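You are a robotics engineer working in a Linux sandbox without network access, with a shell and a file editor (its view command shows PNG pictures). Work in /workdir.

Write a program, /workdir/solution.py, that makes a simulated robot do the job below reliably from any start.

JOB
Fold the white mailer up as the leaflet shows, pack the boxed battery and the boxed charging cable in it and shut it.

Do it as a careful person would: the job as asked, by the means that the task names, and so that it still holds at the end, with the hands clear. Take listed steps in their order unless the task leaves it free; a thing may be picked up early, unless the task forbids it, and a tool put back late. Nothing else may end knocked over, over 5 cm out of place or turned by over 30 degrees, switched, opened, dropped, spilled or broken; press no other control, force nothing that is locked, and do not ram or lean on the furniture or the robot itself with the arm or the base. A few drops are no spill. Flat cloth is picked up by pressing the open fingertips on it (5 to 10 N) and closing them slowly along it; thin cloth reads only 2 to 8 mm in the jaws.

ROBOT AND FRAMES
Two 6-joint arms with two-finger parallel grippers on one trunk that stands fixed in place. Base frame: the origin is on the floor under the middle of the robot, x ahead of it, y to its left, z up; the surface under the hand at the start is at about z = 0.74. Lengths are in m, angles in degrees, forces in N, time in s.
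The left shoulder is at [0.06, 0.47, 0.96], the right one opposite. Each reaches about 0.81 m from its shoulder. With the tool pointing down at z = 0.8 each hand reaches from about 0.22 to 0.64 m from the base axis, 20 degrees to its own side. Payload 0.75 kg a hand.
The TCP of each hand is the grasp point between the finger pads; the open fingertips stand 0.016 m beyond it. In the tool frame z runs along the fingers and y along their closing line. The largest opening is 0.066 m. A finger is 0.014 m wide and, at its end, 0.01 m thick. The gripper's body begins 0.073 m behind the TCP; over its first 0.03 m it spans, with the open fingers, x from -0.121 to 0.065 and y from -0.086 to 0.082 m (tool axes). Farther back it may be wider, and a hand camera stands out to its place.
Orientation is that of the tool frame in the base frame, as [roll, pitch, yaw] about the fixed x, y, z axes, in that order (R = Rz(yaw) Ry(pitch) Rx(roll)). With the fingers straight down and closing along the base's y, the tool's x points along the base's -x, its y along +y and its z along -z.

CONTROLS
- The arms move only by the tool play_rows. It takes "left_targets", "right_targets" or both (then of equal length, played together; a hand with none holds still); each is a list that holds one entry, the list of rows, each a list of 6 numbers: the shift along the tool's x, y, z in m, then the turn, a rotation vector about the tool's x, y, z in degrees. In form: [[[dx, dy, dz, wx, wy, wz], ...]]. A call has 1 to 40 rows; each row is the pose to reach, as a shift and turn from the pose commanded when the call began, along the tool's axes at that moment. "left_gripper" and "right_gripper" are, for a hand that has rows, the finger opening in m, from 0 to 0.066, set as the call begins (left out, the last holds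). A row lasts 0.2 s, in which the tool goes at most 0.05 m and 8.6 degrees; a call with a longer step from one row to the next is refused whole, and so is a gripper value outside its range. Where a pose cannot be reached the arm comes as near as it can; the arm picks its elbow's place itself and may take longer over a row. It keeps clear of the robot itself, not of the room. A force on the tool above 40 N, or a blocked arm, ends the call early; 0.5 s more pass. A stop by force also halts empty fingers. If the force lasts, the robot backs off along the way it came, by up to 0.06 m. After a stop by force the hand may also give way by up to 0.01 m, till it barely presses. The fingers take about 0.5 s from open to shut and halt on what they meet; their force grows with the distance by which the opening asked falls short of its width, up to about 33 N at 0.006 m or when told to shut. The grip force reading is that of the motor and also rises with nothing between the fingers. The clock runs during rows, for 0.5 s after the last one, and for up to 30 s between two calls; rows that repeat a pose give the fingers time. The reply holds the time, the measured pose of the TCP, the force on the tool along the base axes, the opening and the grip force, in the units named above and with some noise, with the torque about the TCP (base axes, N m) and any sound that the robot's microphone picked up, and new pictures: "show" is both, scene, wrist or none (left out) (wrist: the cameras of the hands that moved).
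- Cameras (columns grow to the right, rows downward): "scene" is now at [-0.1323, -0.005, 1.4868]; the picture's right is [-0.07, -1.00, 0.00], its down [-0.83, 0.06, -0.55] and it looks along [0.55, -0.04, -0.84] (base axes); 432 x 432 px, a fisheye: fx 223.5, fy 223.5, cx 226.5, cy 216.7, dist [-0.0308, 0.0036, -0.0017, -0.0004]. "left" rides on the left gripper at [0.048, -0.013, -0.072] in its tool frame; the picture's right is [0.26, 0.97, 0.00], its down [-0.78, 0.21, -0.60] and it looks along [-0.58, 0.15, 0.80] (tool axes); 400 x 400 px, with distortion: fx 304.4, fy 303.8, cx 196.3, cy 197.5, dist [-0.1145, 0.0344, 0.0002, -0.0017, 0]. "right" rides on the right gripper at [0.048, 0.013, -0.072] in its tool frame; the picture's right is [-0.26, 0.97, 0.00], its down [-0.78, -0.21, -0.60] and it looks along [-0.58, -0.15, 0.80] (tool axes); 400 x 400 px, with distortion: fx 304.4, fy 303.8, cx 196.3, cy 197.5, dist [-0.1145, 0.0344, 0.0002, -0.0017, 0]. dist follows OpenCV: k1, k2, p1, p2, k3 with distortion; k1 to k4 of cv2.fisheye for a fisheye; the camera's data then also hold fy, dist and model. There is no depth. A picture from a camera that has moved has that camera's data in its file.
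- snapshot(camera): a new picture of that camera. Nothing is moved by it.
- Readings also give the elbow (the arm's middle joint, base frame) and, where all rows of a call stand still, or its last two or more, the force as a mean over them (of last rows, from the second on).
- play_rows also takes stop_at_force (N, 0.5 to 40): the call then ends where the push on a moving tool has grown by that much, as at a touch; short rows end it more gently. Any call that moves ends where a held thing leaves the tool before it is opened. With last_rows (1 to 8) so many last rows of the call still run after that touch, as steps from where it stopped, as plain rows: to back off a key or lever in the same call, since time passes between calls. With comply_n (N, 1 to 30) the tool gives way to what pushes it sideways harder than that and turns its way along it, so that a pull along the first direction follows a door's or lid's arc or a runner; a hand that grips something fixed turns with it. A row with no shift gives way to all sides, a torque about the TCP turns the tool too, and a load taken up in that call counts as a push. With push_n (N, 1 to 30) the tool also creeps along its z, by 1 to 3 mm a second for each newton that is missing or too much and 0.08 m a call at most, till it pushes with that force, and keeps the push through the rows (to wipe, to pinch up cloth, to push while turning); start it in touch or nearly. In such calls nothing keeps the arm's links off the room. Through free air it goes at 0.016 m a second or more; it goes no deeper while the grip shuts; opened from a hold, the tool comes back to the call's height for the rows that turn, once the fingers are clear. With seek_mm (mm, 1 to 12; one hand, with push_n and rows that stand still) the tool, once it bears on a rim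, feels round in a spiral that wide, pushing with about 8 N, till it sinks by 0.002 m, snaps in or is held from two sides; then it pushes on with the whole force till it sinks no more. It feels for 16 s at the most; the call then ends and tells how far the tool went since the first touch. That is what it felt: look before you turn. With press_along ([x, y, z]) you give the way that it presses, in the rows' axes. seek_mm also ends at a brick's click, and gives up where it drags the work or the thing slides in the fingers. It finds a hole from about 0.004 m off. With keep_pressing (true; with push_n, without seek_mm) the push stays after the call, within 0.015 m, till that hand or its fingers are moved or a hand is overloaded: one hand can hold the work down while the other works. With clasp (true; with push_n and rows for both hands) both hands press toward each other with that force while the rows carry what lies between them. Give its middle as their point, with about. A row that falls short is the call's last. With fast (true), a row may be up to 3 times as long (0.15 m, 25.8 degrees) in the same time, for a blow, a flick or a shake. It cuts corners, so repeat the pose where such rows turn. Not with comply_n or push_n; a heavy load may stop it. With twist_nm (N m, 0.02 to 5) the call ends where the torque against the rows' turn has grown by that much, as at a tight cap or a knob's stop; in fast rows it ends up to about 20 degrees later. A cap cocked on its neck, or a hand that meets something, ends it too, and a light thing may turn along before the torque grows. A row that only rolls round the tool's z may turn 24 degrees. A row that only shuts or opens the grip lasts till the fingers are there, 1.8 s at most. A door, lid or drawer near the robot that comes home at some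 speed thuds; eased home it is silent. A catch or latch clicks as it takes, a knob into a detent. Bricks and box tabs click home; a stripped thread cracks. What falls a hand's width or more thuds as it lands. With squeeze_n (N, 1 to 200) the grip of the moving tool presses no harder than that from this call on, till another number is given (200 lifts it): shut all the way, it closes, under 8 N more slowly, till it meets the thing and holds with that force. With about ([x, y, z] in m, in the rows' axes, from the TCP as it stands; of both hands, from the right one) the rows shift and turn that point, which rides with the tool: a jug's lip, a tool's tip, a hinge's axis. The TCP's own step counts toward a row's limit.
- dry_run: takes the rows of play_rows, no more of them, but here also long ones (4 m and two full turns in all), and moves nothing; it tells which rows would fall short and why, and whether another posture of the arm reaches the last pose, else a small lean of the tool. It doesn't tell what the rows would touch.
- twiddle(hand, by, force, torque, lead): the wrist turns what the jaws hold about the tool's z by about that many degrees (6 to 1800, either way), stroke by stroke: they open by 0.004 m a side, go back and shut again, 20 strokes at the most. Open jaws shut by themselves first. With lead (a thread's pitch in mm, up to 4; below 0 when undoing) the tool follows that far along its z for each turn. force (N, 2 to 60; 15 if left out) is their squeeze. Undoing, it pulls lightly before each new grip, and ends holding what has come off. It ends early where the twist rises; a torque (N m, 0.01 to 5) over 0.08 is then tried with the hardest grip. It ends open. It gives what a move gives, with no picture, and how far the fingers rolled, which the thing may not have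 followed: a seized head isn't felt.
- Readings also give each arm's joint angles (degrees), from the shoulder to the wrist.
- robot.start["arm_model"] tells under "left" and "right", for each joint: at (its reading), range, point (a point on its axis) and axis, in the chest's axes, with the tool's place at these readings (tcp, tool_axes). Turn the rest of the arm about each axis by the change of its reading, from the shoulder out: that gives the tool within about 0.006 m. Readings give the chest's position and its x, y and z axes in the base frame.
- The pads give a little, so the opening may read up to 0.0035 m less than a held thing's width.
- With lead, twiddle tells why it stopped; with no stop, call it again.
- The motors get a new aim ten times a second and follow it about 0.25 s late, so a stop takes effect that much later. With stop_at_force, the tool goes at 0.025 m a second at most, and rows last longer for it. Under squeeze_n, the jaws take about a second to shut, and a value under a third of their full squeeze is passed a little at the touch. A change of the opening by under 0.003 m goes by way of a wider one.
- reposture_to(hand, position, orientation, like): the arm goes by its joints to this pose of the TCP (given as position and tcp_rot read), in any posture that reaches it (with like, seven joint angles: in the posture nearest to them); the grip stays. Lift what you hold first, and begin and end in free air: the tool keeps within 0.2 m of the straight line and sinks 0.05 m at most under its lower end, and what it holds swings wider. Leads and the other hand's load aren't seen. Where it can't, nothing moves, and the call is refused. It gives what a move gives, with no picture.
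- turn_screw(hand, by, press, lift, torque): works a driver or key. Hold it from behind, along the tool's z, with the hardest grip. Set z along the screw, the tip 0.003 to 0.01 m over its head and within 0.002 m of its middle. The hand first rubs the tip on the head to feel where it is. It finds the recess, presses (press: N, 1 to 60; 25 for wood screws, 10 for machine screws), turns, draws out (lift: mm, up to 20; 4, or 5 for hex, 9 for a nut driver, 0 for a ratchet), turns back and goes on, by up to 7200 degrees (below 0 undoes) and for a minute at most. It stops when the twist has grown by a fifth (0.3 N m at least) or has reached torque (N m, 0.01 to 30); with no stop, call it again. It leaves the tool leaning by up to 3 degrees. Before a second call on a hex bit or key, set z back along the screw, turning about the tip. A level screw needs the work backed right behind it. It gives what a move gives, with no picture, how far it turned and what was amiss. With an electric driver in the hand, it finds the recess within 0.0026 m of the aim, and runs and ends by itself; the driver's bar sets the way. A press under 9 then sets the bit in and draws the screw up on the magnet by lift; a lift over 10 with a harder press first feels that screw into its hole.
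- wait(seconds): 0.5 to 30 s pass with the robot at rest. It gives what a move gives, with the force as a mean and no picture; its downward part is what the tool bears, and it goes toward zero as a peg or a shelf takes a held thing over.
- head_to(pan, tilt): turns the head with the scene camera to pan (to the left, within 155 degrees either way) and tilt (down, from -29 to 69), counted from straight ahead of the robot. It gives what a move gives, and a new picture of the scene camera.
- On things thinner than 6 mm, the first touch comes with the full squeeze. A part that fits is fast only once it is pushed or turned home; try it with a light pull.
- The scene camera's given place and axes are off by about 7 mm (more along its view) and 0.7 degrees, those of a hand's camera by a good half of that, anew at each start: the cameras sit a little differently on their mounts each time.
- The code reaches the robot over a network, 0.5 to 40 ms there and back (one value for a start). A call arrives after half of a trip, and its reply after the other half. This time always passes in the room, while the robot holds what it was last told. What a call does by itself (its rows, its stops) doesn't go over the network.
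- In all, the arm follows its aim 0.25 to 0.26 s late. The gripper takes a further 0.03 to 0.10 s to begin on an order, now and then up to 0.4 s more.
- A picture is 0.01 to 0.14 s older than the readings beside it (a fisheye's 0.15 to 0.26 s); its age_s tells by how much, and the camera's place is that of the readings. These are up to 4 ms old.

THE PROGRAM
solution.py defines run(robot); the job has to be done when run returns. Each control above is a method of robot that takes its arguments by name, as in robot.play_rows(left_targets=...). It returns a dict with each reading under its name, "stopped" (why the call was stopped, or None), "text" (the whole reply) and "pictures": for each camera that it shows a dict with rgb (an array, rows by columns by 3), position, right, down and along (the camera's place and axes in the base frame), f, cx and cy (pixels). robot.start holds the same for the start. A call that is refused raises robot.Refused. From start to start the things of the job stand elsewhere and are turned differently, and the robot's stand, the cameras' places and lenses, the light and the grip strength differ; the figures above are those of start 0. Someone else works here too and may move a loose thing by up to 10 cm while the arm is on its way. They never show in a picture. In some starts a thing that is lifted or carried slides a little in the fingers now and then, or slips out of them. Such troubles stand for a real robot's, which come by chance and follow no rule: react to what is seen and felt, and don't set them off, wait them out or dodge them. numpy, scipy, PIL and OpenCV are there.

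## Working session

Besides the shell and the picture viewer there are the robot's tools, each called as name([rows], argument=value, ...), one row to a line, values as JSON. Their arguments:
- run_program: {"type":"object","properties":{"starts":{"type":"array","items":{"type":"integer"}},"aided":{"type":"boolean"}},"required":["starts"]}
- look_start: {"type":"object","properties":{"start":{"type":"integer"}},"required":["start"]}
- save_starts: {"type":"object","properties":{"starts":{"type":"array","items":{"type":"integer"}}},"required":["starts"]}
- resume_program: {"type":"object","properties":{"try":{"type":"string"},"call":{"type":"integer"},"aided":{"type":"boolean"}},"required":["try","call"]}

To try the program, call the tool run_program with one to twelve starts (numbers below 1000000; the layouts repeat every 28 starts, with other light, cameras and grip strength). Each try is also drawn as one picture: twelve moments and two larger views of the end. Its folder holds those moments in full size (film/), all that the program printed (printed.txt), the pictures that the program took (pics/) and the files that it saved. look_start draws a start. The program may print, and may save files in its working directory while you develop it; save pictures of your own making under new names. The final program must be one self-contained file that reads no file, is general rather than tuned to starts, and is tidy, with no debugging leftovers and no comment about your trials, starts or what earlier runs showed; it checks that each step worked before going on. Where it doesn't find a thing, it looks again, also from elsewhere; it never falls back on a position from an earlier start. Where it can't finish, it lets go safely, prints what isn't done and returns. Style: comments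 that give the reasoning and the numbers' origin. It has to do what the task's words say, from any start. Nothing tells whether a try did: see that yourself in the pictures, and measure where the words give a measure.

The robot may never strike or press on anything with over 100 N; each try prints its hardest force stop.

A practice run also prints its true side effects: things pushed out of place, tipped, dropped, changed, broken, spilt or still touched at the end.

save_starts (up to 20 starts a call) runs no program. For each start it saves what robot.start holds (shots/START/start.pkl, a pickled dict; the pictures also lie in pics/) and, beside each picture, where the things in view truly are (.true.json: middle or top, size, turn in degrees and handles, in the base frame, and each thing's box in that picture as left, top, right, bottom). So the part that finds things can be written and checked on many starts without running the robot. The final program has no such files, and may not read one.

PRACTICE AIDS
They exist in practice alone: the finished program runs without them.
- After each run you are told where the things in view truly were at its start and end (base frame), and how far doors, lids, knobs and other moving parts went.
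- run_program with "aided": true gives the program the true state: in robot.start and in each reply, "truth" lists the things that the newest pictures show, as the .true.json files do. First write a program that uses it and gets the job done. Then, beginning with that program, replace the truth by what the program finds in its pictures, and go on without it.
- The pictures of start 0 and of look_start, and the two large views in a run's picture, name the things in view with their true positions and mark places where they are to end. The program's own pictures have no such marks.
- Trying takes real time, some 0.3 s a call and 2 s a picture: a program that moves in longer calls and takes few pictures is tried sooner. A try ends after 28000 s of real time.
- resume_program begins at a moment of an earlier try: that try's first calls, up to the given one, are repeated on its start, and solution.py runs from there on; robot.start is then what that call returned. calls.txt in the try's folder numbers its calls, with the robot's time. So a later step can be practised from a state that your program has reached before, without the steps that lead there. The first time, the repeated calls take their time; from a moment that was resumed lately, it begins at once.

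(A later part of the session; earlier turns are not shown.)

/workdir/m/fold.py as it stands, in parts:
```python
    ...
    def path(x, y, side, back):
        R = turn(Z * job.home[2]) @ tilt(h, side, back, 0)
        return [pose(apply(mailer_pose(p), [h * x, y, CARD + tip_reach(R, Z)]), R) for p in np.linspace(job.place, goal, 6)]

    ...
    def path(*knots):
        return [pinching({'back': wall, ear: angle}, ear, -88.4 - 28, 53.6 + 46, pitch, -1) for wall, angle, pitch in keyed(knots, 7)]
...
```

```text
truly, parts that move: white mailer left outer wall turns from 90 (shut) to 0 (open) degrees: -0 at the start, -0 to 90.6 on the way, 89.5 at the end; white mailer left wall top turns from 90 (shut) to 0 (open) degrees: 0 at the start, -0.2 to 103.2 on the way, 91.3 at the end; white mailer left inner wall turns from 90 (shut) to 0 (open) degrees: 0 at the start, 0 to 103.4 on the way, 88 at the end; white mailer left back ear turns from 90 (shut) to 0 (open) degrees: 0 at the start, -71.4 to 147.3 on the way, 89.4 at the end; white mailer left front ear turns from 90 (shut) to 0 (open) degrees: -0 at the start, -22.4 to 152 on the way, 89.5 at the end; white mailer right outer wall turns from 90 (shut) to 0 (open) degrees: -0 at the start, -3.6 to 90.5 on the way, 89.5 at the end; white mailer right wall top turns from 90 (shut) to 0 (open) degrees: 0 at the start, -1 to 103.1 on the way, 91.4 at the end; white mailer right inner wall turns from 90 (shut) to 0 (open) degrees: 0 at the start, 0 to 108.9 on the way, 87.9 at the end

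start 213: the program ran to its end; ended at 963 s after 365 calls; force stops 0; side effects: none; picture: runs/078_start213/film.png
truly, at the start (base frame, m): white mailer middle [0.358, -0.087, 0.741], turned -90.0 degrees; boxed battery middle [0.325, -0.464, 0.748], turned 175.0 degrees; white mailer inside top [0.362, -0.087, 0.742], turned -90.0 degrees; boxed charging cable middle [0.469, 0.268, 0.749], turned -71.0 degrees; white mailer left outer wall middle [0.357, 0.033, 0.741], turned to -0.0 degrees (shut 90.0, open 0.0); white mailer left wall top middle [0.356, 0.064, 0.741], turned to 0.0 degrees (shut 90.0, open 0.0); white mailer left inner wall middle [0.356, 0.095, 0.741], turned to 0.0 degrees (shut 90.0, open 0.0); white mailer left front ear middle [0.276, 0.024, 0.741], turned to -0.0 degrees (shut 90.0, open 0.0); white mailer left back ear middle [0.438, 0.025, 0.741], turned to 0.0 degrees (shut 90.0, open 0.0); white mailer front wall middle [0.276, -0.088, 0.741], turned to 0.0 degrees (shut 90.0, open 0.0); white mailer right inner wall middle [0.359, -0.269, 0.741], turned to 0.0 degrees (shut 90.0, open 0.0); white mailer back wall middle [0.44, -0.087, 0.741], turned to -0.0 degrees (shut 90.0, open 0.0); white mailer left lid wing middle [0.522, 0.018, 0.741], turned to 0.0 degrees (shut 90.0, open 0.0); white mailer right back ear middle [0.439, -0.198, 0.741], turned to 0.0 degrees (shut 90.0, open 0.0); white mailer right outer wall middle [0.359, -0.207, 0.741], turned to -0.0 degrees (shut 90.0, open 0.0); replacement screen middle [0.355, -0.583, 0.754], turned -90.0 degrees
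truly, at the end (base frame, m): white mailer middle [0.348, -0.013, 0.741], turned -87.0 degrees; boxed battery middle [0.36, -0.057, 0.75], turned -89.0 degrees; white mailer inside top [0.352, -0.012, 0.742], turned -87.0 degrees; boxed charging cable middle [0.349, 0.015, 0.751], turned 93.0 degrees; folded blue t-shirt middle [0.455, 0.496, 0.769], turned -89.0 degrees; folded blue t-shirt middle [0.461, 0.488, 0.749], turned -91.0 degrees; replacement screen middle [0.355, -0.583, 0.754], turned -90.0 degrees; white mailer right wall top middle [0.353, -0.101, 0.799], turned to 89.3 degrees (shut 90.0, open 0.0); pressure plate middle [0.515, -0.583, 0.757], turned -90.0 degrees; purple phone middle [0.355, -0.675, 0.757], turned -90.0 degrees; white mailer right inner wall middle [0.353, -0.098, 0.771], turned to 90.0 degrees (shut 90.0, open 0.0); white mailer right lid wing middle [0.356, -0.093, 0.777], turned to 94.8 degrees (shut 90.0, open 0.0); white mailer left wall top middle [0.344, 0.076, 0.799], turned to 90.3 degrees (shut 90.0, open 0.0); white mailer right back ear middle [0.385, -0.099, 0.77], turned to 89.4 degrees (shut 90.0, open 0.0); phone board middle [0.435, -0.675, 0.746], turned -90.0 degrees; white mailer left outer wall middle [0.343, 0.078, 0.77], turned to 89.5 degrees (shut 90.0, open 0.0)
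truly, parts that move: white mailer left outer wall turns from 90 (shut) to 0 (open) degrees: -0 at the start, -0.4 to 90.5 on the way, 89.5 at the end; white mailer left wall top turns from 90 (shut) to 0 (open) degrees: 0 at the start, -0.3 to 103.3 on the way, 90.3 at the end; white mailer left inner wall turns from 90 (shut) to 0 (open) degrees: 0 at the start, 0 to 108.7 on the way, 89 at the end; white mailer left front ear turns from 90 (shut) to 0 (open) degrees: -0 at the start, -22.5 to 149.4 on the way, 89.5 at the end; white mailer left back ear turns from 90 (shut) to 0 (open) degrees: 0 at the start, -71.2 to 148.2 on the way, 89.4 at the end; white mailer front wall turns from 90 (shut) to 0 (open) degrees: 0 at the start, 0 to 147.4 on the way, 89.7 at the end; white mailer right inner wall turns from 90 (shut) to 0 (open) degrees: 0 at the start, 0 to 108.8 on the way, 90 at the end; white mailer back wall turns from 90 (shut) to 0 (open) degrees: -0 at the start, -0.1 to 101.3 on the way, 86.2 at the end

start 327: the program ran to its end; ended at 1019 s after 395 calls; force stops 0; side effects: none; picture: runs/078_start327/film.png
truly, at the start (base frame, m): white mailer middle [0.347, -0.059, 0.741], turned -66.0 degrees; boxed battery middle [0.391, -0.461, 0.748], turned 129.0 degrees; white mailer inside top [0.351, -0.058, 0.742], turned -66.0 degrees; boxed charging cable middle [0.289, 0.207, 0.749], turned -110.0 degrees; white mailer right front ear middle [0.32, -0.195, 0.741], turned to -0.0 degrees (shut 90.0, open 0.0); white mailer right wall top middle [0.41, -0.197, 0.741], turned to 0.0 degrees (shut 90.0, open 0.0); white mailer right inner wall middle [0.423, -0.225, 0.741], turned to 0.0 degrees (shut 90.0, open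 0.0); white mailer right outer wall middle [0.397, -0.169, 0.741], turned to -0.0 degrees (shut 90.0, open 0.0); white mailer left back ear middle [0.374, 0.076, 0.741], turned to 0.0 degrees (shut 90.0, open 0.0); white mailer left outer wall middle [0.297, 0.05, 0.741], turned to -0.0 degrees (shut 90.0, open 0.0); white mailer left wall top middle [0.284, 0.078, 0.741], turned to 0.0 degrees (shut 90.0, open 0.0); white mailer left inner wall middle [0.272, 0.106, 0.741], turned to 0.0 degrees (shut 90.0, open 0.0); white mailer right back ear middle [0.467, -0.128, 0.741], turned to 0.0 degrees (shut 90.0, open 0.0); white mailer left lid wing middle [0.454, 0.104, 0.741], turned to 0.0 degrees (shut 90.0, open 0.0); white mailer front wall middle [0.272, -0.093, 0.741], turned to 0.0 degrees (shut 90.0, open 0.0); white mailer back wall middle [0.422, -0.025, 0.741], turned to -0.0 degrees (shut 90.0, open 0.0)
truly, at the end (base frame, m): white mailer middle [0.344, -0.004, 0.741], turned -87.0 degrees; boxed battery middle [0.348, -0.05, 0.75], turned -87.0 degrees; white mailer inside top [0.348, -0.004, 0.742], turned -87.0 degrees; boxed charging cable middle [0.345, 0.024, 0.751], turned 93.0 degrees; folded blue t-shirt middle [0.405, 0.496, 0.769], turned -89.0 degrees; folded blue t-shirt middle [0.411, 0.488, 0.749], turned -91.0 degrees; replacement screen middle [0.305, -0.583, 0.754], turned -90.0 degrees; pressure plate middle [0.465, -0.583, 0.757], turned -90.0 degrees; purple phone middle [0.305, -0.675, 0.757], turned -90.0 degrees; white mailer right wall top middle [0.348, -0.093, 0.799], turned to 89.8 degrees (shut 90.0, open 0.0); white mailer left wall top middle [0.34, 0.084, 0.799], turned to 88.9 degrees (shut 90.0, open 0.0); phone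 board middle [0.385, -0.675, 0.746], turned -90.0 degrees; white mailer right inner wall middle [0.348, -0.09, 0.771], turned to 89.5 degrees (shut 90.0, open 0.0); white mailer right lid wing middle [0.351, -0.085, 0.777], turned to 94.6 degrees (shut 90.0, open 0.0); white mailer left outer wall middle [0.34, 0.087, 0.77], turned to 89.5 degrees (shut 90.0, open 0.0); white mailer right back ear middle [0.38, -0.091, 0.77], turned to 89.4 degrees (shut 90.0, open 0.0)
truly, parts that move: white mailer right front ear turns from 90 (shut) to 0 (open) degrees: -0 at the start, -24.7 to 147.8 on the way, 89.5 at the end; white mailer right wall top turns from 90 (shut) to 0 (open) degrees: 0 at the start, -0.9 to 102.8 on the way, 89.8 at the end; white mailer right inner wall turns from 90 (shut) to 0 (open) degrees: 0 at the start, 0 to 109.3 on the way, 89.5 at the end; white mailer right outer wall turns from 90 (shut) to 0 (open) degrees: -0 at the start, -3.7 to 90.5 on the way, 89.5 at the end; white mailer left back ear turns from 90 (shut) to 0 (open) degrees: 0 at the start, -72.4 to 146.5 on the way, 89.4 at the end; white mailer left outer wall turns from 90 (shut) to 0 (open) degrees: -0 at the start, -0 to 90.5 on the way, 89.5 at the end; white mailer left wall top turns from 90 (shut) to 0 (open) degrees: 0 at the start, -0.1 to 101.5 on the way, 88.9 at the end; white mailer left inner wall turns from 90 (shut) to 0 (open) degrees: 0 at the start, 0 to 108.4 on the way, 90.4 at the end

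start 1405: the program ran to its end; ended at 962 s after 368 calls; force stops 0; side effects: none; picture: runs/078_start1405/film.png
truly, at the start (base frame, m): white mailer middle [0.304, -0.008, 0.741], turned -81.0 degrees; boxed battery middle [0.323, -0.343, 0.748], turned 127.0 degrees; white mailer inside top [0.308, -0.008, 0.742], turned -81.0 degrees; boxed charging cable middle [0.296, 0.302, 0.749], turned 161.0 degrees; white mailer left back ear middle [0.367, 0.114, 0.741], turned to 0.0 degrees (shut 90.0, open 0.0); white mailer left outer wall middle [0.286, 0.11, 0.741], turned to -0.0 degrees (shut 90.0, open 0.0); white mailer left wall top middle [0.281, 0.141, 0.741], turned to 0.0 degrees (shut 90.0, open 0.0); white mailer left inner wall middle [0.277, 0.172, 0.741], turned to 0.0 degrees (shut 90.0, open 0.0); white mailer right inner wall middle [0.331, -0.188, 0.741], turned to 0.0 degrees (shut 90.0, open 0.0); white mailer right wall top middle [0.326, -0.158, 0.741], turned to 0.0 degrees (shut 90.0, open 0.0); white mailer right back ear middle [0.4, -0.107, 0.741], turned to 0.0 degrees (shut 90.0, open 0.0); white mailer right outer wall middle [0.321, -0.127, 0.741], turned to -0.0 degrees (shut 90.0, open 0.0); white mailer left lid wing middle [0.452, 0.119, 0.741], turned to 0.0 degrees (shut 90.0, open 0.0); white mailer left front ear middle [0.207, 0.09, 0.741], turned to -0.0 degrees (shut 90.0, open 0.0); white mailer back wall middle [0.385, 0.004, 0.741], turned to -0.0 degrees (shut 90.0, open 0.0); white mailer right lid wing middle [0.483, -0.087, 0.741], turned to 0.0 degrees (shut 90.0, open 0.0)
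truly, at the end (base frame, m): white mailer middle [0.334, -0.007, 0.741], turned -85.0 degrees; boxed battery middle [0.342, -0.052, 0.75], turned -84.0 degrees; white mailer inside top [0.338, -0.007, 0.742], turned -85.0 degrees; boxed charging cable middle [0.332, 0.021, 0.751], turned -84.0 degrees; replacement screen middle [0.305, -0.533, 0.754], turned -90.0 degrees; folded blue t-shirt middle [0.405, 0.546, 0.769], turned -89.0 degrees; folded blue t-shirt middle [0.411, 0.538, 0.749], turned -91.0 degrees; pressure plate middle [0.465, -0.533, 0.757], turned -90.0 degrees; purple phone middle [0.305, -0.625, 0.757], turned -90.0 degrees; phone board middle [0.385, -0.625, 0.746], turned -90.0 degrees; white mailer right wall top middle [0.342, -0.096, 0.799], turned to 88.8 degrees (shut 90.0, open 0.0); foam pad middle [0.465, -0.625, 0.755], turned -90.0 degrees; white mailer left wall top middle [0.325, 0.081, 0.799], turned to 88.5 degrees (shut 90.0, open 0.0); white mailer right inner wall middle [0.342, -0.093, 0.771], turned to 90.5 degrees (shut 90.0, open 0.0); white mailer right lid wing middle [0.345, -0.087, 0.777], turned to 94.8 degrees (shut 90.0, open 0.0); white mailer right back ear middle [0.374, -0.093, 0.77], turned to 89.4 degrees (shut 90.0, open 0.0)
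truly, parts that move: white mailer left back ear turns from 90 (shut) to 0 (open) degrees: 0 at the start, -71.4 to 145.6 on the way, 89.4 at the end; white mailer left outer wall turns from 90 (shut) to 0 (open) degrees: -0 at the start, -0 to 90.5 on the way, 89.5 at the end; white mailer left wall top turns from 90 (shut) to 0 (open) degrees: 0 at the start, 0 to 101.9 on the way, 88.5 at the end; white mailer left inner wall turns from 90 (shut) to 0 (open) degrees: 0 at the start, 0 to 108.4 on the way, 90.8 at the end; white mailer right inner wall turns from 90 (shut) to 0 (open) degrees: 0 at the start, 0 to 108.2 on the way, 90.5 at the end; white mailer right wall top turns from 90 (shut) to 0 (open) degrees: 0 at the start, -0.9 to 102.8 on the way, 88.8 at the end; white mailer right back ear turns from 90 (shut) to 0 (open) degrees: 0 at the start, -14.3 to 143.9 on the way, 89.4 at the end; white mailer right outer wall turns from 90 (shut) to 0 (open) degrees: -0 at the start, -5.2 to 90.5 on the way, 89.5 at the end

start 21765: the program ran to its end; ended at 1017 s after 398 calls; force stops 0; side effects: none; picture: runs/078_start21765/film.png
truly, at the start (base frame, m): white mailer middle [0.35, 0.007, 0.741], turned -124.0 degrees; boxed battery middle [0.399, -0.312, 0.748], turned 23.0 degrees; white mailer inside top [0.353, 0.005, 0.742], turned -124.0 degrees; boxed charging cable middle [0.253, 0.338, 0.749], turned -25.0 degrees; white mailer right lid wing middle [0.429, -0.171, 0.741], turned to 0.0 degrees (shut 90.0, open 0.0); white mailer right back ear middle [0.354, -0.131, 0.741], turned to 0.0 degrees (shut 90.0, open 0.0); white mailer right outer wall middle [0.283, -0.092, 0.741], turned to -0.0 degrees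 (shut 90.0, open 0.0); white mailer right inner wall middle [0.248, -0.144, 0.741], turned to 0.0 degrees (shut 90.0, open 0.0); white mailer lid middle [0.486, -0.084, 0.741], turned to -0.0 degrees (shut 90.0, open 0.0); white mailer left front ear middle [0.345, 0.145, 0.741], turned to -0.0 degrees (shut 90.0, open 0.0); white mailer back wall middle [0.418, -0.039, 0.741], turned to -0.0 degrees (shut 90.0, open 0.0); white mailer tuck flap middle [0.551, -0.128, 0.741], turned to -0.0 degrees (shut 90.0, open 0.0); white mailer front wall middle [0.281, 0.053, 0.741], turned to 0.0 degrees (shut 90.0, open 0.0); white mailer left outer wall middle [0.416, 0.107, 0.741], turned to -0.0 degrees (shut 90.0, open 0.0); white mailer left wall top middle [0.434, 0.133, 0.741], turned to 0.0 degrees (shut 90.0, open 0.0); white mailer left inner wall middle [0.451, 0.158, 0.741], turned to 0.0 degrees (shut 90.0, open 0.0)
truly, at the end (base frame, m): white mailer middle [0.336, 0.0, 0.741], turned -90.0 degrees; boxed battery middle [0.336, -0.046, 0.75], turned -90.0 degrees; white mailer inside top [0.34, 0.0, 0.742], turned -90.0 degrees; boxed charging cable middle [0.34, 0.028, 0.751], turned -90.0 degrees; replacement screen middle [0.305, -0.483, 0.754], turned -90.0 degrees; purple phone middle [0.305, -0.575, 0.757], turned -90.0 degrees; pressure plate middle [0.465, -0.483, 0.757], turned -90.0 degrees; folded blue t-shirt middle [0.405, 0.596, 0.769], turned -89.0 degrees; phone board middle [0.385, -0.575, 0.746], turned -90.0 degrees; folded blue t-shirt middle [0.411, 0.588, 0.749], turned -91.0 degrees; foam pad middle [0.465, -0.575, 0.755], turned -90.0 degrees; bed pad middle [0.305, -0.667, 0.755], turned -90.0 degrees; white mailer right wall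 top middle [0.336, -0.089, 0.799], turned to 90.0 degrees (shut 90.0, open 0.0); white mailer left wall top middle [0.336, 0.089, 0.799], turned to 89.6 degrees (shut 90.0, open 0.0); end stop middle [0.43, -0.669, 0.76], turned -90.0 degrees; white mailer left outer wall middle [0.336, 0.091, 0.77], turned to 89.5 degrees (shut 90.0, open 0.0)
truly, parts that move: white mailer right lid wing turns from 90 (shut) to 0 (open) degrees: 0 at the start, 0 to 158.9 on the way, 93 at the end; white mailer right back ear turns from 90 (shut) to 0 (open) degrees: 0 at the start, -20.1 to 145.9 on the way, 89.4 at the end; white mailer right outer wall turns from 90 (shut) to 0 (open) degrees: -0 at the start, -3.7 to 90.5 on the way, 89.5 at the end; white mailer right inner wall turns from 90 (shut) to 0 (open) degrees: 0 at the start, 0 to 108.1 on the way, 89.3 at the end; white mailer lid turns from 90 (shut) to 0 (open) degrees: -0 at the start, -2.7 to 94 on the way, 94 at the end; white mailer left front ear turns from 90 (shut) to 0 (open) degrees: -0 at the start, -20.5 to 148.6 on the way, 89.5 at the end; white mailer back wall turns from 90 (shut) to 0 (open) degrees: -0 at the start, -0.2 to 101.8 on the way, 85.7 at the end; white mailer tuck flap turns from 90 (shut) to 0 (open) degrees: -0 at the start, -1 to 101.9 on the way, 85.1 at the end

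start 93340: the program ran to its end; ended at 1044 s after 412 calls; force stops 0; side effects: none; picture: runs/078_start93340/film.png
truly, at the start (base frame, m): white mailer middle [0.311, -0.053, 0.741], turned -81.0 degrees; boxed battery middle [0.417, -0.309, 0.748], turned -11.0 degrees; white mailer inside top [0.315, -0.053, 0.742], turned -81.0 degrees; boxed charging cable middle [0.272, 0.239, 0.749], turned 72.0 degrees; white mailer left back ear middle [0.373, 0.07, 0.741], turned to 0.0 degrees (shut 90.0, open 0.0); white mailer left outer wall middle [0.292, 0.065, 0.741], turned to -0.0 degrees (shut 90.0, open 0.0); white mailer left wall top middle [0.287, 0.096, 0.741], turned to 0.0 degrees (shut 90.0, open 0.0); white mailer left inner wall middle [0.282, 0.126, 0.741], turned to 0.0 degrees (shut 90.0, open 0.0); white mailer back wall middle [0.393, -0.04, 0.741], turned to -0.0 degrees (shut 90.0, open 0.0); white mailer left lid wing middle [0.458, 0.075, 0.741], turned to 0.0 degrees (shut 90.0, open 0.0); white mailer lid middle [0.473, -0.028, 0.741], turned to -0.0 degrees (shut 90.0, open 0.0); white mailer front wall middle [0.23, -0.066, 0.741], turned to 0.0 degrees (shut 90.0, open 0.0); white mailer right wall top middle [0.335, -0.203, 0.741], turned to 0.0 degrees (shut 90.0, open 0.0); white mailer right inner wall middle [0.34, -0.233, 0.741], turned to 0.0 degrees (shut 90.0, open 0.0); white mailer right outer wall middle [0.33, -0.172, 0.741], turned to -0.0 degrees (shut 90.0, open 0.0); white mailer right back ear middle [0.409, -0.151, 0.741], turned to 0.0 degrees (shut 90.0, open 0.0)
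truly, at the end (base frame, m): white mailer middle [0.334, -0.005, 0.741], turned -85.0 degrees; boxed battery middle [0.343, -0.052, 0.75], turned 97.0 degrees; white mailer inside top [0.338, -0.005, 0.742], turned -85.0 degrees; boxed charging cable middle [0.333, 0.027, 0.751], turned -84.0 degrees; replacement screen middle [0.305, -0.533, 0.754], turned -90.0 degrees; folded blue t-shirt middle [0.405, 0.546, 0.769], turned -89.0 degrees; folded blue t-shirt middle [0.411, 0.538, 0.749], turned -91.0 degrees; pressure plate middle [0.465, -0.533, 0.757], turned -90.0 degrees; purple phone middle [0.305, -0.625, 0.757], turned -90.0 degrees; phone board middle [0.385, -0.625, 0.746], turned -90.0 degrees; foam pad middle [0.465, -0.625, 0.755], turned -90.0 degrees; white mailer right wall top middle [0.343, -0.093, 0.799], turned to 89.1 degrees (shut 90.0, open 0.0); white mailer left wall top middle [0.326, 0.083, 0.799], turned to 90.1 degrees (shut 90.0, open 0.0); white mailer right inner wall middle [0.342, -0.09, 0.771], turned to 90.2 degrees (shut 90.0, open 0.0); white mailer right lid wing middle [0.345, -0.085, 0.777], turned to 95.7 degrees (shut 90.0, open 0.0); white mailer left outer wall middle [0.326, 0.086, 0.77], turned to 89.5 degrees (shut 90.0, open 0.0)
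truly, parts that move: white mailer left back ear turns from 90 (shut) to 0 (open) degrees: 0 at the start, -71.3 to 147.1 on the way, 89.4 at the end; white mailer left outer wall turns from 90 (shut) to 0 (open) degrees: -0 at the start, -0 to 90.5 on the way, 89.5 at the end; white mailer left wall top turns from 90 (shut) to 0 (open) degrees: 0 at the start, 0 to 103 on the way, 90.1 at the end; white mailer left inner wall turns from 90 (shut) to 0 (open) degrees: 0 at the start, 0 to 108.6 on the way, 89.2 at the end; white mailer back wall turns from 90 (shut) to 0 (open) degrees: -0 at the start, -0.1 to 102.2 on the way, 86.7 at the end; white mailer left lid wing turns from 90 (shut) to 0 (open) degrees: 0 at the start, 0 to 159.9 on the way, 93.5 at the end; white mailer lid turns from 90 (shut) to 0 (open) degrees: -0 at the start, -0.5 to 93.9 on the way, 93.9 at the end; white mailer front wall turns from 90 (shut) to 0 (open) degrees: 0 at the start, 0 to 147.4 on the way, 89.2 at the end

start 345678: the program ran to its end; ended at 989 s after 371 calls; force stops 0; side effects: none; picture: runs/078_start345678/film.png
truly, at the start (base frame, m): white mailer middle [0.34, -0.035, 0.741], turned -99.0 degrees; boxed battery middle [0.527, -0.253, 0.748], turned -64.0 degrees; white mailer inside top [0.344, -0.036, 0.742], turned -99.0 degrees; boxed charging cable middle [0.428, 0.258, 0.749], turned 62.0 degrees; white mailer left inner wall middle [0.368, 0.145, 0.741], turned to 0.0 degrees (shut 90.0, open 0.0); white mailer left wall top middle [0.363, 0.115, 0.741], turned to 0.0 degrees (shut 90.0, open 0.0); white mailer left outer wall middle [0.358, 0.084, 0.741], turned to -0.0 degrees (shut 90.0, open 0.0); white mailer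 left back ear middle [0.437, 0.063, 0.741], turned to 0.0 degrees (shut 90.0, open 0.0); white mailer left front ear middle [0.277, 0.088, 0.741], turned to -0.0 degrees (shut 90.0, open 0.0); white mailer right outer wall middle [0.322, -0.154, 0.741], turned to -0.0 degrees (shut 90.0, open 0.0); white mailer right wall top middle [0.317, -0.185, 0.741], turned to 0.0 degrees (shut 90.0, open 0.0); white mailer right inner wall middle [0.312, -0.215, 0.741], turned to 0.0 degrees (shut 90.0, open 0.0); white mailer right back ear middle [0.403, -0.158, 0.741], turned to 0.0 degrees (shut 90.0, open 0.0); white mailer right front ear middle [0.243, -0.133, 0.741], turned to -0.0 degrees (shut 90.0, open 0.0); white mailer left lid wing middle [0.519, 0.043, 0.741], turned to 0.0 degrees (shut 90.0, open 0.0); white mailer back wall middle [0.422, -0.048, 0.741], turned to -0.0 degrees (shut 90.0, open 0.0)
truly, at the end (base frame, m): white mailer middle [0.339, -0.008, 0.741], turned -89.0 degrees; boxed battery middle [0.345, -0.053, 0.75], turned -79.0 degrees; white mailer inside top [0.343, -0.008, 0.742], turned -89.0 degrees; boxed charging cable middle [0.342, 0.02, 0.751], turned -88.0 degrees; replacement screen middle [0.305, -0.483, 0.754], turned -90.0 degrees; purple phone middle [0.305, -0.575, 0.757], turned -90.0 degrees; pressure plate middle [0.465, -0.483, 0.757], turned -90.0 degrees; phone board middle [0.385, -0.575, 0.746], turned -90.0 degrees; folded blue t-shirt middle [0.405, 0.596, 0.769], turned -89.0 degrees; folded blue t-shirt middle [0.411, 0.588, 0.749], turned -91.0 degrees; foam pad middle [0.465, -0.575, 0.755], turned -90.0 degrees; bed pad middle [0.305, -0.667, 0.755], turned -90.0 degrees; white mailer right wall top middle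 [0.341, -0.097, 0.799], turned to 89.3 degrees (shut 90.0, open 0.0); white mailer left wall top middle [0.337, 0.081, 0.799], turned to 89.4 degrees (shut 90.0, open 0.0); end stop middle [0.43, -0.669, 0.76], turned -90.0 degrees; white mailer right inner wall middle [0.341, -0.094, 0.771], turned to 90.0 degrees (shut 90.0, open 0.0)
truly, parts that move: white mailer left inner wall turns from 90 (shut) to 0 (open) degrees: 0 at the start, 0 to 105.3 on the way, 89.9 at the end; white mailer left wall top turns from 90 (shut) to 0 (open) degrees: 0 at the start, -0.3 to 103.2 on the way, 89.4 at the end; white mailer left outer wall turns from 90 (shut) to 0 (open) degrees: -0 at the start, -0.1 to 90.5 on the way, 89.5 at the end; white mailer left back ear turns from 90 (shut) to 0 (open) degrees: 0 at the start, -72.2 to 148.9 on the way, 89.4 at the end; white mailer left front ear turns from 90 (shut) to 0 (open) degrees: -0 at the start, -27.3 to 148.7 on the way, 89.5 at the end; white mailer right outer wall turns from 90 (shut) to 0 (open) degrees: -0 at the start, -3.9 to 90.5 on the way, 89.5 at the end; white mailer right wall top turns from 90 (shut) to 0 (open) degrees: 0 at the start, -1.2 to 103.3 on the way, 89.3 at the end; white mailer right inner wall turns from 90 (shut) to 0 (open) degrees: 0 at the start, 0 to 104.8 on the way, 90 at the end
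```

```bash
cd /workdir; cp -r m m_078; for d in runs/078*; do echo "$(basename $d) $(grep -cE 'TROUBLE|FAIL' $d/out.txt) $(grep -c "robot's body" $d/out.txt) $(grep -c '^L' $d/out.txt) minshare $(grep '^L' $d/out.txt | awk '{print $4}' | sort -n | head -2 | tr '\n' ' ') $(grep '^H' $d/out.txt | grep -v HANDS | cut -d' ' -f3- | tr -s ' ' | tr '\n' ' ' | cut -c1-150)"; done; ls runs/078_start213/film; python3 - <<'E'
from PIL import Image
import glob
fs=sorted(glob.glob('/workdir/runs/078*/film.png')); im=Image.open(fs[0]); print(im.size)
E
```

```text
078_start140008 0 0 28 minshare 0.80 0.81  battery w 51.3 ((1.0), ([ 0.4, -0.1, 1.3, 0.4, -0.6, -0.3])) None cable w 44.3 ((0.97), ([ 0.3, -0.1, 0.9, -0.3, 0.5, 0. ])) None 
078_start1405 0 0 27 minshare 0.73 0.76  battery w 51.2 ((0.92), ([-0.1, -0.4, 1. , 0.3, -0.3, -0.1])) None cable w 44.4 ((0.89), ([ 1.3, -0.1, -0.2, -0.7, 0.7, -0.1])) None 
078_start213 0 0 27 minshare 0.80 0.82  battery w 50.8 ((0.69), ([ 0.3, -9.4, 0.5, 1. , 0.1, -0.1])) None cable w 44.6 ((0.77), ([-0.2, -1.8, -0.2, -0.7, -0.9, -0. ])) None 
078_start21765 0 0 27 minshare 0.87 0.88  battery w 51.2 ((1.0), ([ 0.2, 0.9, -0.5, 0.3, 0.4, 0.2])) None cable w 44.1 ((0.97), ([ 0.3, 0.9, -0.5, -0.6, 0.9, 0. ])) None 
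078_start2800 0 0 28 minshare 0.78 0.79  battery w 51.2 ((0.93), ([ 0.5, -1.1, 1.9, 0.3, -0.2, 0.1])) None cable w 44.2 ((0.98), ([ 0.4, -1.1, 0.5, -0.7, 0.6, -0.1])) None 
078_start327 0 0 28 minshare 0.78 0.79  battery w 50.7 ((1.0), ([ 0.1, -0. , 1. , 0.4, -0.3, -0.1])) None cable w 44.8 ((0.96), ([ 0.4, -0.7, 0.7, -0.5, 1.1, -0. ])) None 
078_start34558 0 0 28 minshare 0.78 0.80  battery w 50.9 ((1.0), ([ 0.4, -0.5, 1.2, -0.8, -0.7, 0.5])) None cable w 44.4 ((0.79), ([ 0.5, -1.2, 0.9, -0.2, -0. , -0.1])) None 
078_start345678 0 0 27 minshare 0.81 0.82  battery w 53.9 ((0.98), ([0.7, 0.7, 0.4, 0.2, 0.1, 0.4])) None cable w 44.5 ((0.96), ([ 0.8, -2.1, 0.6, -1. , 1. , 0.3])) None 
078_start560012 0 0 27 minshare 0.82 0.84  battery w 52.7 ((0.95), ([-0.1, 2.1, 2.4, 0.5, 0.4, 3.3])) None cable w 44.3 ((0.93), ([ 0.2, -0.3, -0.4, -0.8, 1. , -0.2])) None 
078_start93340 0 0 29 minshare 0.78 0.81  battery w 51.0 ((0.9), ([ 1.2, -0.9, 1.3, -0.4, 0.1, -0.2])) None cable w 44.4 ((0.88), ([ 0.9, -0.8, 0.5, -0.6, 0.7, 0.1])) None 
078_start980013 0 0 27 minshare 0.76 0.80  battery w 51.0 ((0.99), ([ 0.1, 0.1, 1.5, 0.3, -0.5, 0.1])) None cable w 44.3 ((0.86), ([ 0.5, -0.7, -4.4, -1.3, 1.2, -0.2])) None 
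078_start9997 0 0 28 minshare 0.79 0.81  battery w 51.5 ((0.99), ([-0.1, -0.2, 1.8, 0.3, -0.5, 0.1])) None cable w 44.1 ((0.94), ([ 0.7, -0.1, 0. , -0.8, 0.7, 0.1])) None 
00_0s.png
01_43s.png
02_89s.png
03_120s.png
04_134s.png
05_222s.png
06_330s.png
07_520s.png
08_610s.png
09_688s.png
10_838s.png
11_963s.png
(1280, 1000)
```

```bash
cd /workdir; python3 - <<'E'
from PIL import Image
import glob
fs=sorted(glob.glob('/workdir/runs/078*/film.png'))
im=Image.open(fs[0]); im.save('tmp/b.png')
E
```

```text
(no output)
```

View /workdir/tmp/b.png

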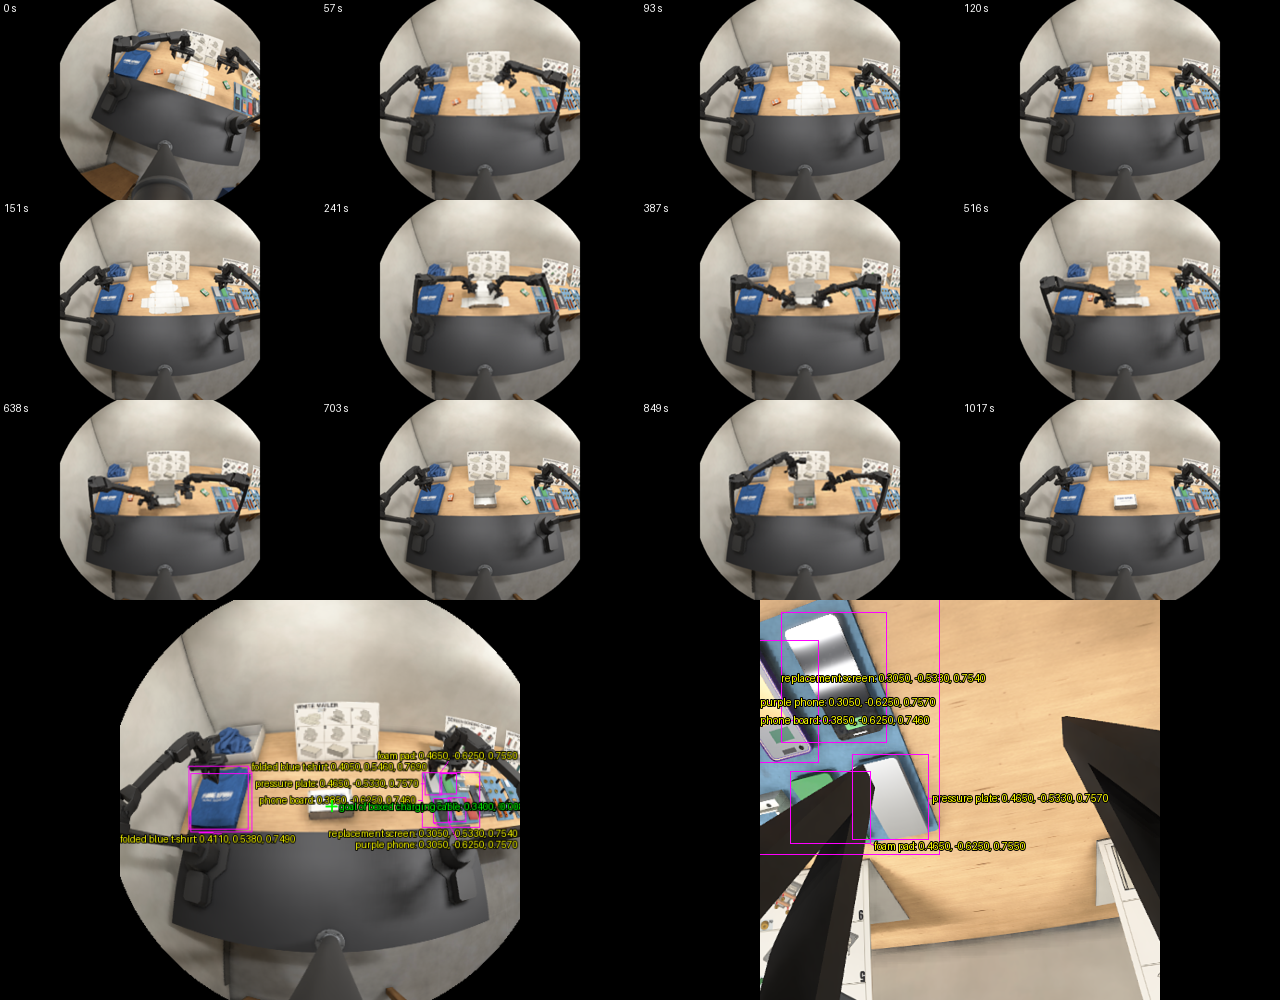

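```bash
cd /workdir; cat > tmp/endm.py <<'E'
import sys,glob,os
from PIL import Image,ImageDraw
ds=sorted(glob.glob(f'/workdir/runs/{sys.argv[1]}*'))
W=Image.new('RGB',(4*330,((len(ds)+3)//4)*330))
for i,d in enumerate(ds):
    ps=sorted(glob.glob(d+'/pics/*_right.png')); im=Image.open(ps[-1]).convert('RGB').resize((330,330),Image.LANCZOS)
    ImageDraw.Draw(im).text((4,4),os.path.basename(d),fill=(255,0,0)); W.paste(im,(i%4*330,i//4*330))
W.save('/workdir/tmp/a.png')
E
python3 tmp/endm.py 078; ls runs/078_start213/pics | tail -4
```

```text
394_right.json
394_right.png
407_right.json
407_right.png
```

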